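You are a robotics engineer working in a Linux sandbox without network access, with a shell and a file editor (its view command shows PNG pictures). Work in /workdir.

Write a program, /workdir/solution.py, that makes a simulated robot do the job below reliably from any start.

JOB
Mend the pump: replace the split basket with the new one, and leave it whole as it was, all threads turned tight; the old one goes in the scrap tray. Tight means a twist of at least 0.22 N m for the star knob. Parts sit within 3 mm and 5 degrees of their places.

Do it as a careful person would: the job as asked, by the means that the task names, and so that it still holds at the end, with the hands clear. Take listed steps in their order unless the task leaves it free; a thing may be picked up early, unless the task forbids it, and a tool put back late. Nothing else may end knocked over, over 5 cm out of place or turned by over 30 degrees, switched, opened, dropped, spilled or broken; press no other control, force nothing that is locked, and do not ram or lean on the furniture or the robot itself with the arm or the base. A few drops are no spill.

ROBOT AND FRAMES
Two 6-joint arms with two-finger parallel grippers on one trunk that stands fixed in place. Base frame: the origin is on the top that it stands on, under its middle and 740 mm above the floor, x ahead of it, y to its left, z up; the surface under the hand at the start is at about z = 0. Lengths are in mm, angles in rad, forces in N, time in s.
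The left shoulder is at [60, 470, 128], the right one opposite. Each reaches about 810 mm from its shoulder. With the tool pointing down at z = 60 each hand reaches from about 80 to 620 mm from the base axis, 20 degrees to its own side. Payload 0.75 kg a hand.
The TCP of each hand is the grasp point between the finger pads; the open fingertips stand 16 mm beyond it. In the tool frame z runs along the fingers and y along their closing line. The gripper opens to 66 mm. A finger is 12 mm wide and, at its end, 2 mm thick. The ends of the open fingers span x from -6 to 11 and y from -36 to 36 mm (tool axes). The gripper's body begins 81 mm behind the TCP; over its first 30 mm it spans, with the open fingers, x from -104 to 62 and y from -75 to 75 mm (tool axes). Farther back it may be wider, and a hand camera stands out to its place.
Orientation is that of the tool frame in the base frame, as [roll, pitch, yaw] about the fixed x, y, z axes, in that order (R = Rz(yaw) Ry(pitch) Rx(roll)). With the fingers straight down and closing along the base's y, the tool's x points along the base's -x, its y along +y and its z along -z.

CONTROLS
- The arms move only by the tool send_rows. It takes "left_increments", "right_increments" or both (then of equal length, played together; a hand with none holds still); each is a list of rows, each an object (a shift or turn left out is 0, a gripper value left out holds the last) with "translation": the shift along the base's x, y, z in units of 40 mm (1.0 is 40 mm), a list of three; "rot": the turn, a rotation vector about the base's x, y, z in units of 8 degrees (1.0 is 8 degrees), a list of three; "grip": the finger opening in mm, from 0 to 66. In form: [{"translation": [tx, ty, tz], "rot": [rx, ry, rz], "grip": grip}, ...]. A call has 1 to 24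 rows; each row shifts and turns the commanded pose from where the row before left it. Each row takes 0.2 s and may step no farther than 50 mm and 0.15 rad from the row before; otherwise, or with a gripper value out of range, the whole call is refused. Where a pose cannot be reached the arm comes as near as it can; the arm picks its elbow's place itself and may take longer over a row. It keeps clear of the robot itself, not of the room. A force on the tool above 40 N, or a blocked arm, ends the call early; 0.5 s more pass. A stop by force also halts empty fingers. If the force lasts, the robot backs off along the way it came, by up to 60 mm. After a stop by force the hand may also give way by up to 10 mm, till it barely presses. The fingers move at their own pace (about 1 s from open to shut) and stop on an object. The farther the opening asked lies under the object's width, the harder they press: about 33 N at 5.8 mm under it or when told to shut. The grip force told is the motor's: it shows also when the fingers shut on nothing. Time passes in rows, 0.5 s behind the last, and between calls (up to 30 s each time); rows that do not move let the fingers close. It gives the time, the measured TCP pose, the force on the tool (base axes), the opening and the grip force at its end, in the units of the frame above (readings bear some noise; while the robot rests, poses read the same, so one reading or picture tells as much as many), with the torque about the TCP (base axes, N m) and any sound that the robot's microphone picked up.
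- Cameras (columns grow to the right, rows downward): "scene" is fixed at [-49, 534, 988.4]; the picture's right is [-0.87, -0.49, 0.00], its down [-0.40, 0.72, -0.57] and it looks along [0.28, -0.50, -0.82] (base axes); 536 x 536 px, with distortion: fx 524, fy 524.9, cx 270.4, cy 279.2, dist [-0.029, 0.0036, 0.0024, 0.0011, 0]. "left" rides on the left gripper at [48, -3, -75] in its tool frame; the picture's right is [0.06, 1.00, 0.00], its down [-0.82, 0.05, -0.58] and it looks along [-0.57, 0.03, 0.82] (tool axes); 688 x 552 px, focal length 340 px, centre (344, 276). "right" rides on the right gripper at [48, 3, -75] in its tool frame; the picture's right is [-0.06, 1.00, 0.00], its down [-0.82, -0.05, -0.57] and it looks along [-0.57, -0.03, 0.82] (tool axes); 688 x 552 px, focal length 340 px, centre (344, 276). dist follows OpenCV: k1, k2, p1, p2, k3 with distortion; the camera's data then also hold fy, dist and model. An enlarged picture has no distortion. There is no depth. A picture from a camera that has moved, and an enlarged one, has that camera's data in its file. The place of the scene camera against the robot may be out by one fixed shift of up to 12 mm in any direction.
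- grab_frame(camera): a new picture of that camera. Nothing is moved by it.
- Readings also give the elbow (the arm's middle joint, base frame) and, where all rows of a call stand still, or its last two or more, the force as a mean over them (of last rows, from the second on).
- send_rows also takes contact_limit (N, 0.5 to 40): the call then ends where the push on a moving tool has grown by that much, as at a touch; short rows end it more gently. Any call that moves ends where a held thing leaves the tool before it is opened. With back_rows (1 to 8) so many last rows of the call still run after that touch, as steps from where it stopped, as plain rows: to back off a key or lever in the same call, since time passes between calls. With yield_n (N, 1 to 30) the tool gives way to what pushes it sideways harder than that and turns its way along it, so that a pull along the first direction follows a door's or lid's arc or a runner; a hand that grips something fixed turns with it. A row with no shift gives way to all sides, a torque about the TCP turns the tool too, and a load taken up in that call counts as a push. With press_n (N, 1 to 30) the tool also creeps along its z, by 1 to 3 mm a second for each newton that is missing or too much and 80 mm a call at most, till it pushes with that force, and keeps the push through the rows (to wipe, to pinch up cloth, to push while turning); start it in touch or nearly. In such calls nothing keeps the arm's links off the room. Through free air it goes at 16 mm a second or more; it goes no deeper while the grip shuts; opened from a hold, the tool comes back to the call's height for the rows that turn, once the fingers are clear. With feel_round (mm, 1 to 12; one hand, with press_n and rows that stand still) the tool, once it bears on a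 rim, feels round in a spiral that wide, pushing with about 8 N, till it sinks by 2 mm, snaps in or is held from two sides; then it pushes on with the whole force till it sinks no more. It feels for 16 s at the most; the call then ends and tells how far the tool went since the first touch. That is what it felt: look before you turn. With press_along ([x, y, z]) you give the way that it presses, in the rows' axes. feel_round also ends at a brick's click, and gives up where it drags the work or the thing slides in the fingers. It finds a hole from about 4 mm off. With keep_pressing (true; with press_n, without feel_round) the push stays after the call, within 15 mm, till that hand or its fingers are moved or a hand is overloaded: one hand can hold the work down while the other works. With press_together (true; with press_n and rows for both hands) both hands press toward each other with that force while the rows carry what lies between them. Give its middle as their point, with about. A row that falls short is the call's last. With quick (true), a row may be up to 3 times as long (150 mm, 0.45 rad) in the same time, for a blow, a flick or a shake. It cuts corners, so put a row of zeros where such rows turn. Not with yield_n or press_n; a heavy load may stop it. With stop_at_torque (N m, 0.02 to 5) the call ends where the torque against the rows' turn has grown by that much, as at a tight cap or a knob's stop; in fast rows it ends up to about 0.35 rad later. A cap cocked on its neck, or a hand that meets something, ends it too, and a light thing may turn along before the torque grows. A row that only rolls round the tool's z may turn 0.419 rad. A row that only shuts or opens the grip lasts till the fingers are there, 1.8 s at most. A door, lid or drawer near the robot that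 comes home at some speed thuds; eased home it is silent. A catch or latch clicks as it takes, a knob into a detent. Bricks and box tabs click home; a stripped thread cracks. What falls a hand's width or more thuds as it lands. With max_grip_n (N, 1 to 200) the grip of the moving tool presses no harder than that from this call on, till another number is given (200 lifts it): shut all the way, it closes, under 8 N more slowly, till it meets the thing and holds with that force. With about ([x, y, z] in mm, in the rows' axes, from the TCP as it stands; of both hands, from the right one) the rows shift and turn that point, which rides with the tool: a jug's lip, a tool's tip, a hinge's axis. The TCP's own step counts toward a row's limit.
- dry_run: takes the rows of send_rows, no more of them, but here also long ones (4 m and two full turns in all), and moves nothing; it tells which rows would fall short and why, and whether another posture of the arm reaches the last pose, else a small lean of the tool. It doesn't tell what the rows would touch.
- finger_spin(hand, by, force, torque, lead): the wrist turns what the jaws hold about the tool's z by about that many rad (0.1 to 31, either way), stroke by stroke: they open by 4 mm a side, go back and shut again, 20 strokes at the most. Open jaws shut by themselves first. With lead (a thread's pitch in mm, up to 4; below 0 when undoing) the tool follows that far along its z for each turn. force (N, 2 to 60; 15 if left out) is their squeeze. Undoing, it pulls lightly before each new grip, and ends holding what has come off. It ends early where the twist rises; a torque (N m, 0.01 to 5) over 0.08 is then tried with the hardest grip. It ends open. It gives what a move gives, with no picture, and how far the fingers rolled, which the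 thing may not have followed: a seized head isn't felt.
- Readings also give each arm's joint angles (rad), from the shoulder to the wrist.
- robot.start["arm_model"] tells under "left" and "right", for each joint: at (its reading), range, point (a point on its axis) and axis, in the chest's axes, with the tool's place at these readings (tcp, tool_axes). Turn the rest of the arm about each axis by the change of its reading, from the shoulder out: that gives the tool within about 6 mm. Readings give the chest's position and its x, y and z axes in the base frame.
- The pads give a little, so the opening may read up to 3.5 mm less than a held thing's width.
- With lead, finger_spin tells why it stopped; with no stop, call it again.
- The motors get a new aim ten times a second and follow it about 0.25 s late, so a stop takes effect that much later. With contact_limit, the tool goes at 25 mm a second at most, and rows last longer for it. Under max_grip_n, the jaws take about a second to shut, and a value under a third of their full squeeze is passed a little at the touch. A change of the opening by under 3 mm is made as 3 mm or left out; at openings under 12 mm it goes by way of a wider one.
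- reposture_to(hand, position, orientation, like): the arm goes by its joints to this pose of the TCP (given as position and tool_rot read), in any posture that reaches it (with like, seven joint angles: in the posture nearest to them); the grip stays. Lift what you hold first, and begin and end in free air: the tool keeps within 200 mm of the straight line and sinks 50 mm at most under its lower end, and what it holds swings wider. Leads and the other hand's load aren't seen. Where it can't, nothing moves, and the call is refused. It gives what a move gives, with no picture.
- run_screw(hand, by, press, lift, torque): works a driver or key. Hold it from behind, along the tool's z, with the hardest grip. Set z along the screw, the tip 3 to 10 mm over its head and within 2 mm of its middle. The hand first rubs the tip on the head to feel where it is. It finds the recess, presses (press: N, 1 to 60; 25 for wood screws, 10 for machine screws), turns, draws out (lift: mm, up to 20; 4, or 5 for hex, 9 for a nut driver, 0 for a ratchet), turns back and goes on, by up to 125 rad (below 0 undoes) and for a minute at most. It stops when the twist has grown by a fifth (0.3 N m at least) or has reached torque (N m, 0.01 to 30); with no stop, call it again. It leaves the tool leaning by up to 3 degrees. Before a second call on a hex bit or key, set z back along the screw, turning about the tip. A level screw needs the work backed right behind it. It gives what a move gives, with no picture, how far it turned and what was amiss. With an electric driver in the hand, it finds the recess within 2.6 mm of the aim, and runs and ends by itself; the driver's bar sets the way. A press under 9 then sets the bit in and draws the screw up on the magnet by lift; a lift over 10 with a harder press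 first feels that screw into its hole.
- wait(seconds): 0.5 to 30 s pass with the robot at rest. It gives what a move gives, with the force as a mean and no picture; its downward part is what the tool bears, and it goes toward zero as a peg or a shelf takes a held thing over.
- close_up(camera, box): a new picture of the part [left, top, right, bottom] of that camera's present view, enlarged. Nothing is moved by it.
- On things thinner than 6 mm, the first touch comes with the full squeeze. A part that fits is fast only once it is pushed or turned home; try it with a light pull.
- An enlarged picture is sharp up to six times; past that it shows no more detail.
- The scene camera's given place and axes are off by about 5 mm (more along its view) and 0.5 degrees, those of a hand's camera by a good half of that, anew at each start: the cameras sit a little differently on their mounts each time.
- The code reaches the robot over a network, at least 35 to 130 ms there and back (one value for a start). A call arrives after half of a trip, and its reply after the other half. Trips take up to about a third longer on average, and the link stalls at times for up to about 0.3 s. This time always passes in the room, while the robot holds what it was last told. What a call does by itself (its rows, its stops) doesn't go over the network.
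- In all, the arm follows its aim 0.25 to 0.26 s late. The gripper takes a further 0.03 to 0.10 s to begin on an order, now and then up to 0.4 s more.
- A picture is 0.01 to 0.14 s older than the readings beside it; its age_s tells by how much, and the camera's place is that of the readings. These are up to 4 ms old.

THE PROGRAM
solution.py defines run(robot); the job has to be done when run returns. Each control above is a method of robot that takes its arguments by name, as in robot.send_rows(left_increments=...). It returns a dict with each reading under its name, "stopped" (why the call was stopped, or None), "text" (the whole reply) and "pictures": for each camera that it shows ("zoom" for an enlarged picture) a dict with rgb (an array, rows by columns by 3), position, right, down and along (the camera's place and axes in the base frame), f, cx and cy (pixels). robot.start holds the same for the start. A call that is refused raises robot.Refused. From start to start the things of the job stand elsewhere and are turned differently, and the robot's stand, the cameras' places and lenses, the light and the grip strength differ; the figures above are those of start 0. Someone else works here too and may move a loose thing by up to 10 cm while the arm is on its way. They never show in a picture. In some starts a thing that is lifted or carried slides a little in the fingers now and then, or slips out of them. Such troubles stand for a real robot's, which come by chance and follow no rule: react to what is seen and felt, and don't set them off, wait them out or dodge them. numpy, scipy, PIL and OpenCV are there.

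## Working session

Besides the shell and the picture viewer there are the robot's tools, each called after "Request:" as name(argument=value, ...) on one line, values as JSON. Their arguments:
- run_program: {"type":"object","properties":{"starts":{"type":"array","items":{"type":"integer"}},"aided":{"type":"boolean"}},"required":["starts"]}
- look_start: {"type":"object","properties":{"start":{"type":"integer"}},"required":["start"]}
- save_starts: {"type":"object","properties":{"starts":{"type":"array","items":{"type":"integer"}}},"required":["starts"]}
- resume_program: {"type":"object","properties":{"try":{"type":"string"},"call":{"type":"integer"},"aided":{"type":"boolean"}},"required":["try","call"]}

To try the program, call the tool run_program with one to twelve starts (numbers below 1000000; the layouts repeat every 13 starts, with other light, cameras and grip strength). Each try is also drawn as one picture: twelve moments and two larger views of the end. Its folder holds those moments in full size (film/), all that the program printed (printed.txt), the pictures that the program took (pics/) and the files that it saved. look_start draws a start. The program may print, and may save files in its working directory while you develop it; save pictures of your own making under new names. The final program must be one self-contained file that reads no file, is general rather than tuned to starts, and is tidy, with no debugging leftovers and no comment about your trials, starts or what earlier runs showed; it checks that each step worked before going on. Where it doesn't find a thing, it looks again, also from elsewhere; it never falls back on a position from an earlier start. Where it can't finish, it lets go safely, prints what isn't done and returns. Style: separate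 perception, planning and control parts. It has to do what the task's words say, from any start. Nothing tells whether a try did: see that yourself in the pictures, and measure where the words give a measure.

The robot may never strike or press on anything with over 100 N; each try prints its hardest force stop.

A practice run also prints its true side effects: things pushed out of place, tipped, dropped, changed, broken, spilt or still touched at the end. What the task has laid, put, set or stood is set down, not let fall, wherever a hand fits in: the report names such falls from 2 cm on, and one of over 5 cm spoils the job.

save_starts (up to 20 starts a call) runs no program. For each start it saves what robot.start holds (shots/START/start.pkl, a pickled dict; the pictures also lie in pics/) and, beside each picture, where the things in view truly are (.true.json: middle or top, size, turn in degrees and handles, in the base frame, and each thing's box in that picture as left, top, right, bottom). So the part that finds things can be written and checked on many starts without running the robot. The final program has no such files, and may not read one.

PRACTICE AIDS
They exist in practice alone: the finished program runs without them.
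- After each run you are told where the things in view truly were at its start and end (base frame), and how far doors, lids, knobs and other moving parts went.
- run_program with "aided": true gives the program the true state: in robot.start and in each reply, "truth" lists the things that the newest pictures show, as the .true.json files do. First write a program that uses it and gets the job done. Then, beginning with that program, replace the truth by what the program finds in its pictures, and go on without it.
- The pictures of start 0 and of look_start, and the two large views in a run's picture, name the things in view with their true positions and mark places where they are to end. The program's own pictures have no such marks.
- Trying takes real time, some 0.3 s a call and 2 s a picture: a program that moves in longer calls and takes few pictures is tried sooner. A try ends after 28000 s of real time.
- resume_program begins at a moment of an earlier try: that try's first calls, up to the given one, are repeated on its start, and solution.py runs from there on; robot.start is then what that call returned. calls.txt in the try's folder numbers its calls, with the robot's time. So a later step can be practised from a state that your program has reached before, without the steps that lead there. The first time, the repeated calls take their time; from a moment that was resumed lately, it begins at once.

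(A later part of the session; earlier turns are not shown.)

```bash
cd /workdir && cat src/k_arm.py
```

```text
# =============================================================================
# Control: one arm
# =============================================================================


class Mishap(Exception):
    """Something went wrong that another try may put right."""


class Failure(Exception):
    """The job can't go on."""


class Friction:
    """Learns where each joint comes to rest against its aim.

    A Kalman filter for each joint: an offset, a sag under the arm's weight, and the
    slack by which the joint trails its aim in the direction in which it last moved.
    """

    SIZE = np.array([1.2, 3.0, 2.0, 1.3, 1.5, 1.3]) / 1000   # scatter of a joint's stopping place, rad

    def __init__(self):
        self.state = np.array([[0, 0, 3], [4, 12, 19], [2, 3, 6], [0, 0, 3], [0, 0, 4], [0, 0, 3.5]]) / 1000
        self.doubt = np.array([np.diag((size * np.array([1.5, 1.5, 1.5])) ** 2) for size in self.SIZE])

    @staticmethod
    def terms(burden, way):
        return np.c_[np.ones(6), burden / 500, -way]

    def lag(self, burden, way):
        return (self.state * self.terms(burden, way)).sum(1)

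    def learn(self, burden, way, miss, travel):
        """Take in by how much a move missed; after a long one the joints' swing has a part in that."""
        self.doubt[:, 0, 0] += self.SIZE ** 2 * (0.06 + 0.3 * min(travel, 1.0))
        self.doubt[:, 2, 2] += self.SIZE ** 2 * 0.02
        for joint in np.flatnonzero(way):
            terms = self.terms(burden, way)[joint]
            shared = self.doubt[joint] @ terms
            gain = shared / (terms @ shared + (self.SIZE[joint] * min(1 + 12 * travel, 6)) ** 2)
            self.state[joint] += gain * np.clip(miss[joint], -0.015, 0.015)
            self.doubt[joint] -= np.outer(gain, shared)


class Arm:
    """Moves one arm in true poses, making up for its joints' friction and its pose error."""

    def __init__(self, robot, side):
        self.robot, self.side = robot, side
        self.chain = Chain(robot.start, side)
        self.error = HandError(self.chain)
        self.friction = Friction()
        self.reply = robot.start
        self.mount = inverse(self.read) @ View(robot.start["pictures"][side]).frame   # of the camera
        self.samples = [robot.start["pictures"][side]]
        self.aim = None     # the commanded pose, while it is known
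        self.load = 0.0     # weight in the hand, N

    # --- readings ---

    def reading(self, name):
        return self.reply[f"{self.side}_{name}"]

    @property
    def read(self):
        return pose(self.reading("position"), Rotation.from_euler("xyz", self.reading("tool_rot")).as_matrix())

    @property
    def q(self):
        return self.chain.angles(self.read)

    @property
    def opening(self):
        return self.reading("gripper_width")

    @property
    def twist(self):
        """The torque that the hand exerts about its fingers' direction."""
        return -float(self.read[:3, 2] @ self.reading("torque"))

    @property
    def tool(self):
        """The true pose of the tool, as well as it is known."""
        read = self.read
        return nudge(self.error.at(self.q, self.load), read[:3, 3]) @ read

    def to_read(self, tool):
        """What the motors read when the tool truly is at this pose."""
        read = tool
        for _ in range(3):
            error = self.error.at(self.chain.angles(read), self.load)
            read = pose(tool[:3, 3] - error[:3], rotation(-error[3:]) @ tool[:3, :3])
        return read

    # --- commands ---

    def send(self, steps, grip=None, **options):
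        """Play pose steps as rows, after a row that sets the grip; tells whether a torque limit ended them."""
        rows = [{"translation": [float(v) for v in step[:3] / 40], "rot": [float(v) for v in step[3:] / (8 * DEG)]}
                for step in steps]
        if grip is not None:
            rows.insert(0, {"grip": float(grip)})
        for step in steps:
            self.aim = nudge(step, self.aim[:3, 3]) @ self.aim
        for first in range(0, len(rows), 24):
            try:
                self.reply = self.robot.send_rows(**{f"{self.side}_increments": rows[first:first + 24]}, **options)
            except self.robot.Refused as refusal:
                self.aim = None
                raise Mishap(str(refusal)) from refusal
            stopped, short = self.reply["stopped"], any("out of reach" in key for key in self.reply)
            if stopped or short:
                self.aim = None
                if stopped and "stop_at_torque" in options and "torque" in stopped:
                    return True
                raise Mishap(stopped or f"the {self.side} arm fell short")
        return False

    def sync(self):
        """Give the arm an absolute aim where it is, if its commanded pose is not known."""
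        if self.aim is None:
            self.aim = self.chain.tool(self.q - self.friction.lag(self.chain.burden(self.q), np.zeros(6)))
            angles = Rotation.from_matrix(self.aim[:3, :3]).as_euler("xyz")
            with suppress(self.robot.Refused):
                self.reply = self.robot.reposture_to(hand=self.side, position=self.aim[:3, 3].tolist(),
                                                     orientation=angles.tolist(), like=list(self.reading("joint angles")))

    def drive(self, postures, free=True):
        """Go through joint angles, one set a row, each joint's aim leading it by its slack.

        The lead is taken out at the end, or the joints would creep on. Their friction is
        learnt from where they end, unless the way may not be free and they got stuck.
        """
        self.sync()
        begin = due = self.q
        aims, way = [], np.zeros(6)
        for wanted in postures:
            moves = np.abs(wanted - due) > 0.0006
            way, due = np.where(moves, np.sign(wanted - due), way), np.where(moves, wanted, due)
            aims.append(due - self.friction.lag(self.chain.burden(due), way))
        burden, before, steps = self.chain.burden(due), self.aim, []
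        for aim in aims + aims[-1:] * 2 + [due - self.friction.lag(burden, np.zeros(6))]:
            after = self.chain.tool(self.chain.allowed(aim))
            step = difference(after, before)
            parts = math.ceil(max(length(step[:3]) / 48, length(step[3:]) / 0.145, 1e-9))
            steps += [step / parts] * parts
            before = after
        self.send(steps)
        miss = self.q - due
        if free and np.abs(miss).max() > 0.04:
            self.aim = None
        elif free or length(miss[1:3]) < 0.5 * length((due - begin)[1:3]):
            self.friction.learn(burden, way, miss, length((due - begin)[1:3]))

    @staticmethod
    def shares(change, pace):
        """How far along a move each row ends, with a soft start and stop."""
        count = max(1, math.ceil(1.3 * max(length(change[:3]) / pace, length(change[3:]) / min(0.14, pace / 150))))
        shares = np.arange(1, count + 1) / count
        return shares - 0.05 * np.sin(TURN * shares)

    def glide(self, goal, pace=12.0, free=True):
        """Move the tool straight to a true pose, at most pace mm a row."""
        begin = self.read
        change = difference(self.to_read(goal), begin)
        self.drive([self.chain.angles(nudge(change * share, begin[:3, 3]) @ begin) for share in self.shares(change, pace)], free)

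    def sweep(self, goals, pace=38.0):
        """Go by the joints through true poses."""
        postures = [self.q]
        for goal in goals:
            begin, end = postures[-1], self.chain.angles(self.to_read(goal))
            change = self.chain.jacobian((begin + end) / 2) @ (end - begin)
            postures += [begin + (end - begin) * share for share in self.shares(change, pace)]
        self.drive(postures[1:])

    def trim(self, goal, point=(0, 0, 0), free=True):
        """Make a small move to a true pose, with most care for a point of the tool.

        A big joint that has little to do stays put and the wrist makes up for it.
        """
        q = self.q
        wanted = self.chain.angles(self.to_read(goal)) - q
        held = np.abs(wanted) < [0.003, 0.004, 0.003, 0, 0, 0]
        jacobian = self.chain.jacobian(q)
        jacobian[:3] += np.cross(jacobian[3:].T, goal[:3, :3] @ point).T
        jacobian *= np.array([1, 1, 0.3, 50, 50, 90])[:, None]
        change = np.zeros(6)
        change[~held] = np.linalg.lstsq(jacobian[:, ~held], jacobian @ wanted, rcond=0.02)[0]
        self.drive([q + change / 2, q + change], free)

    def is_at(self, goal, within, point=(0, 0, 0)):
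        """Whether a point of the tool is within so many mm of its place sideways, and the rest near enough."""
        tool = self.tool
        miss, turn = transform(goal, point) - transform(tool, point), difference(goal, tool)[3:]
        return (length(miss[:2]) < within and abs(miss[2]) < within + 1.2
                and abs(turn[2]) < within / 90 and length(turn[:2]) < (0.6 + within / 2) * DEG)

    def settle(self, goal, within=1.0, point=(0, 0, 0), tries=6):
        """Creep up to a true pose."""
        for _ in range(tries):
            if self.is_at(goal, within, point):
                return
            if length(goal[:3, 3] - self.tool[:3, 3]) > 8:
                self.glide(goal)
            else:
                self.trim(goal, point)

    def relax(self):
        """Stop pressing."""
        self.drive([self.q], free=False)

    def roll(self, angle, pace=0.41, **options):
        """Turn the wrist alone about the tool's z; tells whether a torque limit ended that."""
        self.sync()
        count = max(1, math.ceil(abs(angle) / pace))
        return self.send([np.r_[0, 0, 0, self.aim[:3, 2] * angle / count]] * count, **options)

    def grip(self, opening, force=200):
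        self.send([], grip=opening, max_grip_n=force)
        return self.opening

    # --- camera ---

    def picture(self):
        return self.robot.grab_frame(camera=self.side)["pictures"][self.side]

    def view(self):
        """A new picture from the hand's camera, with the fingers masked out."""
        tool = self.tool
        view = View(self.picture(), tool @ self.mount)
        mask_fingers(view, tool, self.opening)
        return view

    def calibrate(self):
        """Find how the camera sits on the hand, with one more picture of the open fingers; tells whether that worked."""
        self.samples.append(self.picture())
        mount = camera_mount(self.samples, self.mount)
        if mount is not None:
            self.mount = mount
        return mount is not None

    def match(self, view, shape, frame, drift, others=()):
        """Fit an upright shape in the hand's picture.

        drift (mm, degrees) is how far the thing may lie from frame on its level. Gives the
        fit and the covariances of the hand's error and of the drift, about the TCP.
        """
        pivot = self.tool[:3, 3]
        own = self.error.doubt(self.q, self.load) + spread(0.3, 0.3, 0.3, 0.1, 0.1, 0.1)
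        lever = np.eye(6)
        lever[:3, 3:] = np.cross(np.eye(3), pivot - frame[:3, 3]).T
        loose = lever @ spread(drift[0], drift[0], 0, 0, 0, drift[1]) @ lever.T
        depth = max(80.0, view.project(transform(frame, shape.edges[:, :3].mean(0)))[1])
        radius = 1000 * math.sqrt(np.trace(own[3:, 3:])) + 1000 * math.sqrt(np.trace((own + loose)[:3, :3]) / 3) / depth
        return search_shape(view, shape, frame, 2 * own + loose, pivot, others, int(np.clip(radius, 9, 120))), own, loose

    def locate(self, view, shape, frame, drift, others=()):
        """The frame of an upright shape in the hand's picture, or None where it isn't within the drift.

        What is seen is shared between the thing's place and the hand's error, and the
        view's own pose is corrected.
        """
        tool = self.tool
        fit, own, loose = self.match(view, shape, frame, drift, others)
        if not fit.is_good(0.55):
            return None
        noise = np.linalg.inv(fit.information / 3 + np.linalg.inv(100 * (own + loose))) + spread(0.15, 0.15, 0.15, 0.05, 0.05, 0.05)
        seen = difference(fit.frame @ inverse(frame) @ tool, tool)
        share = np.linalg.solve(own + loose + noise, seen)
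        if seen @ share > 40:
            return None
        self.error.learn(self.q, self.load, difference(frame @ inverse(fit.frame) @ tool, self.read), noise + loose)
        view.frame = self.tool @ self.mount
        return levelled(nudge(loose @ share, tool[:3, 3]) @ frame, frame[2, 3])
```

```bash
cd /workdir && cat src/n_scout.py src/z_main.py; cat dev/x.py dev/go.py
```

```text
# =============================================================================
# Control: finding things
# =============================================================================


class Scout:
    """Finds things: any camera may guess where one is, a hand's camera makes sure."""

    MIDDLE = np.array([200.0, 0.0, 0.0])

    def __init__(self, robot, world, hands):
        self.robot, self.world, self.hands = robot, world, hands
        self.shift = np.zeros(3)    # of the scene camera from its given place
        self.hand = None            # the one at work

    def engage(self, side):
        """A hand, once the other one is out of its way."""
        for other in self.hands.values():
            if other.side != side:
                other.rest()
        self.hand = self.hands[side]
        return self.hand

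    def nearest(self, point):
        return min(self.hands, key=lambda side: length(point - self.hands[side].arm.chain.shoulder))

    def overview(self):
        """A new picture from the scene camera, with the arms masked out."""
        view = View(self.robot.grab_frame(camera="scene")["pictures"]["scene"])
        view.frame = shifted(view.frame, self.shift)
        for hand in self.hands.values():
            _, joints, tool = hand.arm.chain.links(hand.arm.q)
            view.block(joints[1:3], 45)
            view.block(joints[2:4], 45)
            view.block(transform(tool, hand.points()))
        return view

    def views(self, near):
        """Pictures to search in, each with the middle and half the side of the area that it is good for."""
        if near is not None:
            with suppress(Mishap):
                yield self.engage(self.nearest(near)).look_at(near * (1, 1, 0), 400), near * (1, 1, 0), 160
        for hand in self.hands.values():
            hand.rest()
        yield self.overview(), self.MIDDLE, 520
        for swing in (40, 0, 75):
            for side in self.hands:
                hand = self.engage(side)
                hand.rest(swing * DEG)
                view = hand.view()
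                yield view, (view.eye + 350 * view.frame[:3, 2]) * (1, 1, 0), 300
            yield self.overview(), self.MIDDLE, 520

    def guesses(self, shape, period, near, taken=()):
        """Frames at which a shape seems to stand, away from the taken ones, as long as there are views."""
        for view, centre, half in self.views(near):
            for fit in candidates(view, shape, period, centre, half, taken)[:2]:
                if fit.is_good(0.35, 16):
                    yield levelled(fit.frame, 0.0)

    def find_pump(self, side=None):
        """Make sure of the pump's place, with the given hand if the pump is still there."""
        world = self.world
        if side is not None:
            hand = self.engage(side)
            if hand.see_pump(hand.look_at(transform(world.pump, UP * 200), 260), (NUDGED, MOVED)):
                return
        for guess in self.guesses(world.pump_shape(), TURN, None if side is None else world.pump[:3, 3]):
            hand = self.engage(self.nearest(guess[:3, 3]))
            with suppress(Mishap):
                if hand.see_pump(hand.look_at(transform(guess, UP * 200), 290), (GUESSED,), guess):
                    return
        raise Failure("the pump is nowhere to be seen")

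    def find(self, part, side=None):
        """Make sure of the place of a part on the table."""
        def shows(side, guess, drift):
            hand, top = self.engage(side), part.kind.shape.edges[:, 2].max()
            with suppress(Mishap):
                return hand.see_loose(hand.look_at(transform(guess, UP * top), 280), part, drift, guess)

        if part.frame is not None:
            part.trail = part.frame[:3, 3]
            if shows(side or self.nearest(part.trail), part.frame, MOVED):
                return
        for guess in self.guesses(part.kind.shape, part.kind.period, part.trail, self.world.twins(part)):
            if shows(self.nearest(guess[:3, 3]), guess, GUESSED):
                return
        raise Failure(f"the {part.name} is nowhere to be seen")

    def sees_on_pump(self, part, mount):
        """Look for a part near a place on the pump; tells whether it is there."""
        world, hand = self.world, self.hand
        part.mount = None
        view = hand.look_at(transform(world.pump @ mount, UP * part.kind.handle), 200)
        hand.see_pump(view, (NUDGED, MOVED))
        part.mount = mount
        if not hand.see_mount(view, part, spread(3, 3, 4, 3, 3, 4)):
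            part.mount = None
        return part.mount is not None

    def track(self, part):
        """Find out where a part is after a mishap."""
        world, mount = self.world, part.seat if part.mount is None else part.mount
        seat = (world.pump @ mount)[:3, 3]
        if part.frame is None and (part.mount is not None or length((part.trail - seat)[:2]) < 80):
            part.mount, part.trail = None, seat
            self.find_pump(self.hand.side)
            if self.sees_on_pump(part, mount):
                return
        self.find(part)

    def review(self):
        """Follow, from the scene camera, things that have been moved; tells whether there were any."""
        world, view = self.world, self.overview()
        before = [world.pump] + [part.frame for part in world.parts]
        world.pump = followed(view, world.pump_shape(), TURN, world.pump, (), [(world.loose(), np.eye(4))])
        for part in world.parts:
            if part.frame is not None:
                part.frame = followed(view, part.kind.shape, part.kind.period, part.frame, world.twins(part),
                                      [(world.things(part), np.eye(4))])
        return any(then is not now for then, now in zip(before, [world.pump] + [part.frame for part in world.parts]))

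    @staticmethod
    def calibrate(hand):
        for swing in (20, 0, 50):
            hand.rest(swing * DEG)
            if hand.arm.calibrate():
                return
        raise Failure(f"the {hand.side} camera does not show its fingers")

    def survey(self):
        """Find the pump, the new basket and the tray."""
        world = self.world
        for side in self.hands:
            self.calibrate(self.engage(side))
        self.find_pump()
        self.find_pump(max(self.hands, key=lambda side: side != self.nearest(world.pump[:3, 3])))
        for hand in self.hands.values():
            hand.rest()
        view = self.overview()
        fit = search_shape(view, world.pump_shape(), world.pump, spread(20, 20, 0.1, 0.01, 0.01, 0.01), radius=24)
        if fit.is_good(0.4):
            self.shift = (world.pump - fit.frame)[:3, 3]
        self.find(world.new)
        self.find(world.tray)

    def map_table(self, swings):
        """Add what the cameras show of the bare table, with each arm swung in by these angles (degrees)."""
        world = self.world
        for side in self.hands:
            hand = self.engage(side)
            for swing in swings:
                hand.rest(swing * DEG)
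                for view in (self.overview(), hand.view()):
                    world.table.observe(view, world.things(), world.things() + ROBOT)


# =============================================================================
# Control: the job
# =============================================================================


class Job:
    def __init__(self, robot):
        self.world = world = World()
        arms = [Arm(robot, side) for side in ("left", "right")]
        self.planner = Planner(world, {arm.side: arm.chain for arm in arms})
        self.hands = {arm.side: Hand(arm, world, self.planner) for arm in arms}
        self.scout = Scout(robot, world, self.hands)
        self.steps = ([(part, ANYWHERE) for part in world.knobs + [world.bar, world.lid]] + [(world.old, TRAY_PLACE)]
                      + [(part, SEAT) for part in [world.new, world.lid, world.bar] + world.knobs])

    def run(self):
        self.prepare()
        while self.steps:
            self.bring(*self.steps[0])
            self.steps.pop(0)

    def prepare(self):
        self.scout.survey()
        for swings in ((45, 0), (90, 20)):
            self.scout.map_table(swings)
            if self.planner.keep_berths([self.world.lid, self.world.bar] + self.world.knobs):
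                return
        raise Failure("there is no room on the table for the parts")

    def bring(self, part, goal):
        """Carry a part, and put right what goes wrong, till it is seen at its goal."""
        trouble = None
        for _ in range(10):
            try:
                if trouble is not None:
                    self.empty_hand(part)
                    self.scout.track(part)
                    trouble = None
                else:
                    self.carry(part, goal)
                if self.has_arrived(part, goal):
                    return
            except Mishap as mishap:
                trouble = mishap
        raise Failure(str(trouble or f"the {part.name} does not come to rest at its place"))

    def plan(self, part, goal):
        way = self.planner.carry(part, goal)
        if way is None:
            raise Failure(f"no hand can bring the {part.name} to the {goal}")
        return way

    def carry(self, part, goal):
        """Take a part to its goal, or a stage toward it."""
        scout = self.scout
        scout.review()
        side = self.plan(part, goal).side
        if goal == TRAY_PLACE:
            scout.find(self.world.tray)
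        if goal == SEAT or part.mount is not None:
            scout.find_pump(side)
        if part.mount is None:
            scout.find(part, side)
        way = self.plan(part, goal)
        hand = scout.engage(way.side)
        if goal == SEAT and part.kind is STAR_KNOB and part.mount is not None and not part.tight:
            hand.resume_screwing(part, way.hold)
        else:
            hand.take(part, way.hold)
        if hand.part is not None:
            self.put(hand, goal if way.relay is None else ANYWHERE, way.relay)

    def put(self, hand, goal, place=None):
        """Bring the held part to a place at its goal, planning anew where things have been moved meanwhile."""
        for _ in range(3):
            if place is None:
                places = self.planner.places(hand.side, hand.part, hand.hold, goal)
                if not places:
                    raise Mishap(f"the {hand.part.name} sits badly in the fingers")
                place = places[0][1]
            hand.hover(place, goal == SEAT)
            if not self.scout.review():
                break
            place = None
        else:
            raise Mishap("things don't stay where they are")
        if goal == SEAT:
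            hand.fit_on(place)
        else:
            hand.set_down(place)

    def empty_hand(self, part):
        hand = self.scout.hand
        hand.come_clear(part)
        if hand.part is not None:
            self.put(hand, ANYWHERE)

    def has_arrived(self, part, goal):
        if goal == SEAT:
            return part.mount is not None and (part.tight or part.kind is not STAR_KNOB) and self.is_seated(part)
        return part.frame is not None and (goal == ANYWHERE or self.is_in_tray(part))

    def is_in_tray(self, part):
        tray = self.world.tray
        if length((part.frame - tray.frame)[:2, 3]) < 70:
            self.scout.find(tray, self.scout.hand.side)
        return np.abs(transform(inverse(tray.frame), part.frame[:3, 3])[:2]).max() < 40

    def is_seated(self, part):
        """Look at how a part sits on the pump."""
        if not self.scout.sees_on_pump(part, part.mount):
            raise Mishap(f"the {part.name} is not on the pump")
        miss = difference(part.mount, part.seat)
        turn = wrap(yaw_of(part.mount) - yaw_of(part.seat), part.kind.period) if part.kind.flat else 0.0
        if length(miss[:2]) > 4.5 or abs(miss[2]) > 2.8 or max(lean_of(part.mount), abs(turn)) > 4 * DEG:
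            return False
        part.mount, part.berth = levelled(part.mount, part.seat[2, 3]), None
        return True

    def leave(self):
        """Set down what is still held and take the hands away."""
        for _ in range(3 if self.steps and self.scout.hand is not None else 0):
            with suppress(Mishap):
                self.empty_hand(self.steps[0][0])
                break
        for hand in self.hands.values():
            with suppress(Mishap):
                hand.rest()


def run(robot):
    job = Job(robot)
    try:
        job.run()
    except (Failure, Mishap) as trouble:
        print(f"Stopped: {trouble}.")
        print("Not done: " + "; ".join(f"{part.name} to the {goal}" for part, goal in job.steps) + ".")
    job.leave()

# ---------------- dev harness ----------------
import pickle,time,os,traceback,functools,glob
np.set_printoptions(precision=1,suppress=True,linewidth=220)
G=globals()
class Rec:
    """logs calls; keeps notes in a file instead of stdout"""
    def __init__(s,robot):
        s.r=robot;s.start=robot.start;s.Refused=robot.Refused;s.log=[];s.truth=robot.start.get('truth');s.n=0;s.pics=0;s.t=robot.start.get('t',0);s.known={}
    def __getattr__(s,name):
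        f=getattr(s.r,name)
        def g(**k):
            s.n+=1
            try: r=f(**k)
            except s.Refused as e:
                note('REFUSED',name,e);raise
            s.t=r.get('t',s.t)
            if r.get('pictures'): s.pics+=1
            if 'truth' in r:s.truth=r['truth']
            if 'truth' in r: watch(s,r)
            s.log.append((s.n,name,k,{a:(b if a!='pictures' else {c:{x:y for x,y in p.items() if x!='rgb'} for c,p in b.items()}) for a,b in r.items()}))
            extra=[l for l in r['text'].split('\n') if l and not l.startswith(('left_','right_','t:','chest','taken','left joints allow','right joints allow'))]
            if extra and name!='grab_frame' and name!='close_up': note('   REPLY',name,extra)
            return r
        return g
    def save(s): pickle.dump(s.log,open('log.pkl','wb'))
def watch(s,r):
    T=r['truth'];T=T['things'] if isinstance(T,dict) else T;job=JOB[0]
    held=[h.part.name for h in job.hands.values() if h.part is not None] if job else []
    for t in T:
        if 'centre' not in t or t['name'] in held:continue
        old=s.known.setdefault(t['name'],[]);c=np.array(t['centre'])
        near=min(old,key=lambda o:length(o-c),default=None)
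        if near is None or length(near-c)>6:
            if near is not None: note('WATCH',t['name'],near,'->',c,t['yaw'],t.get('tilt'))
            old.append(c)
NOTE=open('notes.txt','w');REC=[None];JOB=[None];DEPTH=[0]
def note(*a): print(f'{REC[0].n if REC[0] else 0:4d}',' '*DEPTH[0],*a,file=NOTE,flush=True)
def tthings(name):
    T=REC[0].truth or []
    if isinstance(T,dict): T=T['things']
    return [t for t in T if t['name']==name]
def tinfo(name): return [(t.get('centre',t.get('top')),t['yaw'],t.get('tilt')) for t in tthings(name)]
def d6(d): return np.r_[d[:3],np.degrees(d[3:])]
def brief(f): return None if f is None else np.r_[f[:3,3],math.degrees(yaw_of(f)),math.degrees(lean_of(f))]
def show(a,tag,goal=None):
    note(tag,'p',a.tool[:3,3],'' if goal is None else d6(difference(a.tool,goal)),'F',a.reading('force'),'tw %.2f'%a.twist,'w',a.opening,a.reading('finger_force'))
class Pk(pickle.Pickler):
    def persistent_id(s,o):
        if o is REC[0]: return '@robot'
        if isinstance(o,(type,Kind,Shape)):
            for k,v in G.items():
                if v is o and (not isinstance(o,type) or o.__module__==Job.__module__): return k
class Up(pickle.Unpickler):
    def persistent_load(s,k): return REC[0] if k=='@robot' else G[k]
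def dump(obj,path):
    with open(path,'wb') as f: Pk(f).dump(obj)
def checkpoint(tag):
    os.makedirs('ck',exist_ok=True);dump((REC[0].n,JOB[0]),f'ck/{REC[0].n:04d}_{tag}.pkl')
def trace(cls,name,after=None,before=None):
    f=getattr(cls,name)
    @functools.wraps(f)
    def g(s,*a,**k):
        if before: before(s,*a,**k)
        DEPTH[0]+=1
        try: r=f(s,*a,**k)
        except (Mishap,Failure) as e:
            if not getattr(e,'told',0): e.told=1;note('!!',type(e).__name__,name,e)
            raise
        finally: DEPTH[0]-=1
        if after: after(s,r,*a,**k)
        return r
    setattr(cls,name,g)
FITS=[]
def keepfit(tag,view,shape,frame,fit,others):
    FITS.append((REC[0].n,REC[0].pics,tag,view.frame.copy(),np.packbits(view.blocked),shape,frame,fit.frame,fit.support,fit.count,list(others)))
_fit_part=fit_part
def fit_part(view,kind,frame,doubt,pivot,others=(),radius=15):
    f=_fit_part(view,kind,frame,doubt,pivot,others,radius);keepfit('part',view,kind.shape,frame,f,others)
    note('fit part %.2f/%d'%(f.support,f.count),d6(difference(f.frame,frame)),'pic',REC[0].pics);return f
def _m(s,r,view,shape,frame,drift,others=()):
    keepfit('match',view,shape,frame,r[0],others);note('match',s.side,drift,'%.2f/%d'%(r[0].support,r[0].count),d6(difference(r[0].frame,frame)),'pic',REC[0].pics)
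trace(Arm,'match',_m)
trace(Arm,'locate',lambda s,r,*a,**k:note('-> ',brief(r),'err',d6(s.error.at(s.q,s.load))))
trace(Arm,'calibrate',lambda s,r,*a:note('calibrate',s.side,r,s.mount[:3,3]))
trace(Arm,'settle',lambda s,r,goal,*a,**k:show(s,'settled',goal))
trace(Arm,'sweep',lambda s,r,goals,*a,**k:show(s,f'swept {s.side} {len(goals)}',goals[-1]))
trace(Arm,'send')
DRIVES=[]
_drive=Arm.drive
def drive(s,postures,free=True):
    s.sync();q0=s.q;a0=s.chain.angles(s.aim);st=s.friction.state.copy();aims=[];send=s.send
    def spy(steps,*a,**k):
        p=s.aim
        for x in steps: p=nudge(x,p[:3,3])@p;aims.append(s.chain.angles(p))
        return send(steps,*a,**k)
    s.send=spy
    try: _drive(s,postures,free)
    finally:
        del s.send;DRIVES.append(dict(n=REC[0].n,side=s.side,q0=q0,a0=a0,due=postures[-1],aims=np.array(aims),q=s.q,free=free,load=s.load,state=st,burden=s.chain.burden(s.q)))
Arm.drive=drive
def _believed(s,r,part,*a,**k):
    f=s.world.frame_of(part)
    note(part.name,'believed',None if f is None else brief(f@pose(UP*part.kind.shape.edges[:,2].max()/2)),'true',tinfo(part.name))
trace(Hand,'see_closely',_believed)
trace(Hand,'centre_on',_believed)
trace(Hand,'see_hold',lambda s,r,view:note('held',s.part.name,brief(s.arm.tool@s.hold@pose(UP*s.part.kind.shape.edges[:,2].max()/2)),'true',tinfo(s.part.name),'hold',s.hold[:3,3]))
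trace(Hand,'stroke',lambda s,r,knob,angle,*a:(show(s.arm,'stroke %.2f -> %.2f %s z%.1f'%(angle,r[0],r[1],knob.mount[2,3]))))
trace(Hand,'clasp',lambda s,r,*a:show(s.arm,'clasp'))
trace(Hand,'lift',lambda s,r,*a:show(s.arm,'lifted'))
trace(Hand,'lower',lambda s,r,frame,beyond:show(s.arm,'lowered %.1f'%r,s.over(frame,0)))
trace(Hand,'comes_off',lambda s,r,*a:note('comes_off',r))
for _n in('take','set_down','fit_on','screw','tighten','reach','travel','unscrew'): trace(Hand,_n,before=(lambda n:lambda s,*a,**k:n=='travel' or note('#',n,s.side))(_n))
trace(Scout,'find',_believed,lambda s,part,*a:note('# find',part.name))
trace(Scout,'find_pump',lambda s,r,*a:note('pump',brief(s.world.pump),'true',tinfo('strainer lid'),tinfo('pool pump')),lambda s,*a:note('# find pump'))
trace(Job,'plan',lambda s,r,part,goal:note('plan',r.side,'tilt %.0f cost %.0f'%(math.degrees(math.acos(min(1,-r.hold[2,2]))),r.cost),brief(r.relay)))
trace(Job,'is_seated',lambda s,r,part:(note('seated',r,brief(part.mount)),_believed(s,r,part)))
trace(Job,'is_in_tray',lambda s,r,part:note('in tray',r))
trace(Job,'empty_hand',before=lambda s,part:(note('# EMPTY HAND'),checkpoint('mishap')))
trace(Scout,'track',_believed,lambda s,part:note('# TRACK',part.name))
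trace(Scout,'sees_on_pump',lambda s,r,part,m:note('on pump',r))
_followed=followed
def followed(view,shape,period,frame,taken,others):
    r=_followed(view,shape,period,frame,taken,others)
    if r is not frame: note('FOLLOWED',len(shape.edges),brief(frame),'->',brief(r),'pic',REC[0].pics)
    return r
_roll=Arm.roll
def roll(s,angle,*a,**k):
    r=_roll(s,angle,*a,**k)
    if abs(angle-.04)<1e-9: note('tw %.2f'%s.twist)
    return r
Arm.roll=roll
_run=run
def _b(s,part,goal):
    checkpoint(part.name.replace(' ','_')+'_'+goal);note('=====',part.name,goal,'t',REC[0].t,'real %.0f'%(time.time()-T0))
trace(Job,'bring',before=_b)
trace(Job,'carry')
T0=time.time()
def fresh(R):
    JOB[0]=Job(R);return JOB[0]
def resume(R,path):
    with open(glob.glob(path)[0],'rb') as f: R.n,JOB[0]=Up(f).load()
    JOB[0].prepare=lambda:None;del JOB[0].prepare;Job.prepare=lambda s:None
    return JOB[0]
def whole(job):
    try: job.run()
    except (Failure,Mishap) as e: note('FAILED',repr(e));print('FAILED',e);checkpoint('failed')
    job.leave()
def run(robot):
    R=REC[0]=Rec(robot)
    try: main(R)
    except Exception as e:
        note(traceback.format_exc()[-1500:] if not isinstance(e,(Mishap,Failure)) else repr(e));print('EXC',repr(e))
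    finally:
        print('real %.0f'%(time.time()-T0),'steps left',len(JOB[0].steps) if JOB[0] else None)
        note('END t',R.t,'real %.0f'%(time.time()-T0));R.save();dump(FITS,'fits.pkl');dump(DRIVES,'drives.pkl');checkpoint('end')
def main(R): whole(fresh(R))
```

```bash
cd /workdir && ls runs | tail -12; ls runs/021_start21/ck runs/021_start15/ck; grep -v "settled\|swept\|  ->" runs/021_start21/notes.txt | awk '$1>=514 && $1<=600' | cut -c1-230 | head -70
```

```text
014_start1
015_start1
016_start1
017_start1
018_start1
019_start1
020_start12
020_start2
020_start8
021_start15
021_start21
021_start24
runs/021_start15/ck:
0035_star_knob_table.pkl
0099_star_knob_table.pkl
0229_mishap.pkl
0249_mishap.pkl
0260_clamp_bar_table.pkl
0288_strainer_lid_table.pkl
0319_split_basket_tray.pkl
0386_new_basket_seat.pkl
0401_mishap.pkl
0470_failed.pkl
0470_mishap.pkl
0472_end.pkl

runs/021_start21/ck:
0034_star_knob_table.pkl
0199_star_knob_table.pkl
0259_clamp_bar_table.pkl
0291_strainer_lid_table.pkl
0320_split_basket_tray.pkl
0353_new_basket_seat.pkl
0362_mishap.pkl
0403_strainer_lid_seat.pkl
0432_clamp_bar_seat.pkl
0514_star_knob_seat.pkl
0586_mishap.pkl
0663_failed.pkl
0663_mishap.pkl
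0666_end.pkl
 514      match right (1.5, 0.5) 0.47/267 [ 0.2 -0.6 -0.  -0.2 -0.1  0.3] pic 102
 514      match right (12.0, 5.0) 0.49/267 [ 0.2 -0.1 -0.4 -0.  -0.   0.8] pic 102
 514     fit part 0.98/93 [-1.2 -1.  -0.   0.5  0.   0.2] pic 102
 514    on pump True
 514   seated True [  1.   -1.2 209.   90.2   0. ]
 514   clamp bar believed [256.2   3.1 216.   -0.2   0. ] true [([260.0, 2.0, 216.0], 0.0, 0)]
 514  ===== star knob seat t 912.4 real 1054
 515    plan left tilt 20 cost 51 None
 515    # find pump
 518      match left (1.5, 0.5) 0.91/277 [-0.6  0.1 -0.1  0.1  0.   0.1] pic 104
 518    pump [257.    4.    0.  -90.3   0. ] true [([261.0, 2.0, 184.0], -90.0, 0)] [([261.0, -70.0, 117.0], -90.0, 0)]
 518    # find star knob
 520      match left (12.0, 5.0) 0.79/90 [-1.3  0.4  0.6 -0.  -0.  -0. ] pic 105
 520    star knob believed [ 99.5  98.4  13.4 -68.7   0. ] true [([-99.0, 134.0, 15.0], -45.0, 0), ([102.0, 95.0, 15.0], -69.0, 0)]
 520    plan left tilt 20 cost 51 None
 520    # take left
 520     # reach left
 523        match left (4.0, 2.0) 0.90/87 [ 0.7 -0.7  0.4  0.1  0.   0.1] pic 106
 523      star knob believed [100.   97.7  13.4 -68.7   0. ] true [([-99.0, 134.0, 15.0], -45.0, 0), ([102.0, 95.0, 15.0], -69.0, 0)]
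 526     clasp p [100.6  98.8  27.5]  F [-0.9, 1.8, -0.4] tw 0.02 w 37.5 25.8
 527     lifted p [101.   98.7  67.2]  F [0.0, 0.2, -1.2] tw 0.00 w 37.5 25.7
 528      fit part 0.88/57 [ 0.2  0.2  0.2  0.1  0.3 -0.1] pic 107
 528     held star knob [100.2  98.2  53.4 -68.9   0.4] true [([-99.0, 134.0, 15.0], -45.0, 0), ([102.0, 95.0, 54.0], -69.0, 0)] hold [ 8.6 -0.1 25.9]
 531    # fit_on left
 532      fit part 0.90/58 [ 0.7 -0.4 -1.7  0.1 -1.3  0.7] pic 109
 532     held star knob [339.5   2.5 260.7  17.1   1.4] true [([-99.0, 134.0, 15.0], -45.0, 0), ([344.0, 2.0, 262.0], 17.0, 1)] hold [ 8.5  0.3 27.7]
 532      match left (1.5, 0.5) 0.95/147 [ 0.4 -1.1 -0.3  0.  -0.   0. ] pic 109
 534      fit part 0.88/58 [ 0.1  0.1  0.   0.3 -0.3  0.2] pic 110
 534     held star knob [341.    3.4 253.7  16.7   0.3] true [([-99.0, 134.0, 15.0], -45.0, 0), ([345.0, 3.0, 255.0], 17.0, 0)] hold [ 8.5  0.5 27.7]
 534      match left (1.5, 0.5) 0.96/139 [ 0.3 -0.1 -0.2  0.  -0.  -0. ] pic 110
 543     lowered 0.3 p [340.9   4.2 259.8] [-0.   0.4  0.3 -0.8 -0.6  0.1] F [0.7, -1.8, 4.2] tw 0.01 w 37.5 26.3
 544     stroke 0.50 -> 0.49 False z230.4 p [337.4   2.7 261.9]  F [-1.3, 0.2, 4.2] tw 0.09 w 37.5 26.2
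 546      clasp p [337.1   2.7 262.4]  F [2.5, -4.3, 2.3] tw 0.03 w 38.1 6.0
 548       fit part 0.56/61 [ 1.   0.8  3.6  1.9 -3.7 -0. ] pic 111
 548      held star knob [338.7   2.6 254.4 -11.6   4.1] true [([-99.0, 134.0, 15.0], -45.0, 0), ([343.0, 2.0, 255.0], -11.0, 10)] hold [ 8.8 -1.5 26.9]
 549     comes_off True
 552      fit part 0.90/58 [ 1.6  0.5 -0.5  1.8 -4.6  0.9] pic 112
 552     held star knob [341.3   2.5 246.1  17.4   4.7] true [([-99.0, 134.0, 15.0], -45.0, 0), ([345.0, 2.0, 247.0], 18.0, 6)] hold [ 8.6  0.1 27.6]
 552      match left (1.5, 0.5) 0.93/127 [ 0.4 -0.2  0.1 -0.   0.   0. ] pic 112
 558     lowered 0.0 p [341.    4.8 259.4] [-0.4  1.  -0.  -0.9 -0.5  0.1] F [1.2, -1.4, 4.1] tw 0.02 w 37.5 24.2
 559     stroke 0.50 -> 0.49 False z230.4 p [337.8   3.4 261.4]  F [-3.4, 2.1, 3.9] tw 0.06 w 37.5 24.8
 561      clasp p [337.4   3.6 263.3]  F [1.8, -3.2, 1.7] tw -0.00 w 38.1 5.3
 563       fit part 0.54/61 [ 0.6  1.9  4.3  2.8 -2.9 -0.3] pic 113
 563      held star knob [338.7   3.5 255.2 -11.9   4. ] true [([-99.0, 134.0, 15.0], -45.0, 0), ([343.0, 3.0, 256.0], -10.0, 10)] hold [ 8.5 -1.8 27.1]
 564     comes_off True
 567      fit part 0.93/58 [ 1.3  1.2 -0.   2.5 -4.8  1.9] pic 114
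 567     held star knob [341.7   2.8 247.4  18.2   5.4] true [([-99.0, 134.0, 15.0], -45.0, 0), ([346.0, 2.0, 248.0], 18.0, 6)] hold [ 8.9 -0.2 27.2]
 567      match left (1.5, 0.5) 0.92/128 [ 0.1 -0.1 -0.1 -0.   0.  -0.1] pic 114
 576     lowered 1.6 p [341.4   2.8 260.7] [ 0.2  0.6  1.6 -0.7 -0.6  0.3] F [-2.2, 1.8, -1.7] tw -0.02 w 37.5 24.1
 577     stroke 0.50 -> 0.49 False z230.4 p [338.1   1.8 261.6]  F [-5.0, 3.8, -2.0] tw 0.01 w 37.5 24.6
 579      clasp p [338.1   1.6 261.4]  F [-2.0, 2.6, -1.2] tw 0.02 w 38.1 6.1
 581       fit part 0.44/63 [ 0.2  0.1  2.6 -2.5 -1.8 -3.1] pic 115
 581      held star knob [339.6   3.1 250.9 -11.8   0.1] true [([-99.0, 134.0, 15.0], -45.0, 0), ([345.0, 1.0, 255.0], -10.0, 13)] hold [10.8 -3.6 29.4]
 584          REPLY send_rows ['heard: thud']
 584     comes_off False
 584     # screw left
 585       WATCH star knob [-99. 134.  15.] -> [ -90.  726. -723.] 57.0 170
 585          REPLY send_rows ['heard: thud, thud']
 586       fit part 0.36/73 [ 0.7  1.8 -1.5  0.   0.   4.5] pic 116
 586       !! Mishap centre_on the star knob is not where it was
 586   # EMPTY HAND
 588   # TRACK star knob
 588    # find pump
 590      match left (1.5, 0.5) 0.92/302 [-0.1  0.9 -0.   0.   0.  -0.1] pic 117
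 590    pump [257.8   3.7   0.  -90.5   0. ] true [([262.0, 2.0, 184.0], -90.0, 0)] [([262.0, -70.0, 117.0], -90.0, 0)]
 592      match left (1.5, 0.5) 0.96/183 [-0.1 -0.7  0.1 -0.   0.  -0.1] pic 118
 592     fit part 0.34/89 [ -0.7  -0.9   0.9  -0.8  -0.  -19.1] pic 118
 592    on pump False
 592    # find star knob
 597      match right (25.0, 6.0) 0.25/92 [-12.5 -72.6  -0.1  -0.1   0.   -1.8] pic 120
```

```bash
cd /workdir && grep -n "=====" runs/021_start15/notes.txt; grep -v "swept\|  ->" runs/021_start15/notes.txt | grep "stroke\|believed\|WATCH\|!!" | awk '$1>=70 && $1<=215' | cut -c1-200 | head -80
```

```text
35:  35  ===== star knob table t 57.3 real 62
96:  99  ===== star knob table t 199.9 real 234
252: 260  ===== clamp bar table t 508.7 real 554
283: 288  ===== strainer lid table t 555.7 real 599
313: 319  ===== split basket tray t 605.0 real 653
391: 386  ===== new basket seat t 721.5 real 762
  70      star knob believed [ 442.4 -153.7  242.5 -158.4    0. ] true [([341.0, -14.0, 237.0], -146.0, 0), ([436.0, -153.0, 244.0], -160.0, 0)]
  72      stroke -5.20 -> 5.18 False z230.0 p [ 441.9 -153.6  254.1]  F [1.7, 0.9, 1.2] tw -0.03 w 38.4 6.0
  75      stroke -5.20 -> 5.19 False z230.5 p [ 440.9 -154.2  256.6]  F [-1.1, -1.0, 0.9] tw 0.01 w 38.4 6.3
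  77      star knob believed [ 442.4 -153.5  244.    83.3    0. ] true [([341.0, -14.0, 237.0], -146.0, 0), ([436.0, -153.0, 245.0], 82.0, 0)]
  79      stroke -2.60 -> 2.59 False z230.5 p [ 441.2 -153.3  258.5]  F [-2.0, -0.8, -0.2] tw -0.03 w 38.4 7.6
  98      WATCH star knob [341. -14. 237.] -> [152. -17.  15.] -89.0 0
  99     star knob believed [159.7 -18.7  13.4 -88.8   0. ] true [([341.0, -14.0, 237.0], -146.0, 0), ([152.0, -17.0, 15.0], -89.0, 0)]
 105      star knob believed [ 346.3  -14.6  236.1 -144.8    0.1] true [([341.0, -14.0, 237.0], -146.0, 0), ([152.0, -17.0, 15.0], -89.0, 0)]
 112      stroke -1.13 -> 1.11 False z223.0 p [345.4 -15.  249.4]  F [-0.4, -1.3, 0.3] tw -0.15 w 38.4 17.8
 115      stroke -1.13 -> 1.12 False z223.2 p [345.3 -16.1 247.8]  F [0.2, -1.9, 0.0] tw -0.18 w 38.0 18.0
 118      stroke -1.13 -> 1.11 False z223.4 p [345.6 -15.2 247. ]  F [1.2, 1.4, -0.1] tw -0.07 w 38.4 6.4
 121      stroke -1.13 -> 1.12 False z223.7 p [344.9 -16.4 251.8]  F [1.5, 0.1, 4.1] tw -0.08 w 38.8 8.5
 124      stroke -1.13 -> 1.13 False z223.9 p [344.9 -16.8 242.2]  F [0.1, -1.2, -2.6] tw -0.13 w 36.1 7.1
 128      stroke -1.13 -> 1.11 False z224.1 p [343.8 -14.7 250.6]  F [-3.3, -3.7, -2.9] tw -0.09 w 38.8 9.1
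 132      stroke -1.13 -> 1.12 False z224.3 p [344.  -14.8 250.1]  F [1.0, 3.5, 2.4] tw -0.13 w 38.8 7.3
 136      stroke -1.13 -> 1.12 False z224.6 p [343.8 -15.  251. ]  F [1.8, 4.7, -0.1] tw -0.09 w 38.8 7.2
 140      stroke -1.13 -> 1.12 False z224.8 p [343.9 -14.8 252.4]  F [-2.8, -1.7, -0.1] tw -0.10 w 38.8 7.9
 142      star knob believed [345.  -14.3 238.2  44.    0. ] true [([340.0, -14.0, 239.0], 42.0, 0), ([152.0, -17.0, 15.0], -89.0, 0)]
 145      stroke -1.13 -> 1.13 False z225.0 p [344.  -15.9 249.4]  F [2.9, 4.1, 1.8] tw -0.11 w 38.4 7.3
 148      stroke -1.13 -> 1.12 False z225.2 p [343.9 -15.9 252.4]  F [2.0, 3.0, 1.3] tw -0.09 w 38.8 9.4
 151      stroke -1.13 -> 1.12 False z225.4 p [343.8 -16.  253.6]  F [2.7, 2.2, -0.5] tw -0.12 w 38.8 8.6
 155      stroke -1.13 -> 1.12 False z225.7 p [344.  -16.  253.1]  F [1.6, 0.5, 4.3] tw -0.08 w 38.8 7.2
 158      stroke -1.13 -> 1.12 False z225.9 p [343.7 -16.1 254.2]  F [0.8, 0.4, -0.1] tw -0.10 w 39.1 7.9
 162      stroke -1.13 -> 1.12 False z226.1 p [343.8 -15.  243.9]  F [2.6, 3.1, 0.3] tw -0.07 w 36.5 5.3
 165      stroke -1.13 -> 1.12 False z226.3 p [342.8 -14.3 253.1]  F [-0.5, 1.6, 0.2] tw -0.09 w 38.8 7.2
 168      stroke -1.13 -> 1.12 False z226.6 p [342.3 -14.4 255.7]  F [1.7, 5.1, 2.6] tw -0.09 w 39.1 7.0
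 171      stroke -1.13 -> 1.12 False z226.8 p [342.7 -14.7 254.2]  F [-2.5, -3.1, -6.0] tw -0.10 w 38.8 8.5
 173      star knob believed [344.  -13.7 240.2 -75.8   0. ] true [([339.0, -13.0, 241.0], -137.0, 0), ([152.0, -17.0, 15.0], -89.0, 0)]
 175      stroke -1.13 -> 1.12 False z227.0 p [342.6 -14.7 254. ]  F [0.2, 1.7, 0.9] tw -0.12 w 38.8 8.1
 178      stroke -1.13 -> 1.12 False z227.2 p [342.6 -14.7 254.9]  F [-3.6, -4.2, 1.1] tw -0.12 w 38.8 7.9
 181      stroke -1.13 -> 1.13 False z227.5 p [342.7 -14.7 252.7]  F [0.9, 1.6, 0.0] tw -0.10 w 38.8 7.6
 184      stroke -1.13 -> 1.12 False z227.7 p [342.5 -14.6 253.8]  F [2.0, 2.8, 0.9] tw -0.12 w 38.8 7.8
 187      stroke -1.13 -> 1.12 False z227.9 p [342.7 -14.7 253.2]  F [-1.0, -0.9, 0.3] tw -0.10 w 38.8 6.9
 190      stroke -1.13 -> 1.12 False z228.1 p [342.8 -14.7 251.1]  F [0.4, 1.8, 0.7] tw -0.09 w 38.4 5.9
 194        WATCH star knob [341. -14. 237.] -> [339. -13. 243.] -78.0 0
 194      stroke -1.13 -> 1.12 False z228.3 p [342.8 -15.1 254.7]  F [-1.9, -4.4, -0.5] tw -0.11 w 38.8 7.9
 197      stroke -1.13 -> 1.12 False z228.6 p [342.5 -14.4 254.8]  F [2.6, 3.5, 0.4] tw -0.09 w 38.8 7.7
 200      stroke -1.13 -> 1.12 False z228.8 p [342.9 -15.1 246.8]  F [-3.8, -6.3, -9.3] tw -0.14 w 36.1 7.2
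 202      star knob believed [342.8 -13.1 242.2 162.5   0. ] true [([338.0, -13.0, 243.0], 41.0, 0), ([152.0, -17.0, 15.0], -89.0, 0)]
 204      stroke -1.13 -> 1.12 False z229.0 p [341.5 -13.4 256.3]  F [0.7, 1.5, -0.4] tw -0.08 w 38.8 8.1
 207      stroke -1.13 -> 1.13 False z229.2 p [341.4 -14.5 257.1]  F [-2.8, -2.9, 0.3] tw -0.11 w 38.8 7.7
 209      stroke -1.13 -> 1.11 False z229.5 p [341.7 -14.2 255.4]  F [-0.8, 1.1, -0.2] tw -0.06 w 38.8 7.6
 212      stroke -1.13 -> 1.12 False z229.7 p [341.7 -14.3 254.3]  F [-1.8, -3.5, -4.4] tw -0.05 w 38.4 7.5
 215      stroke -1.13 -> 1.12 False z229.9 p [341.3 -14.7 248.2]  F [1.3, 2.4, -3.7] tw -0.13 w 36.1 6.6
```

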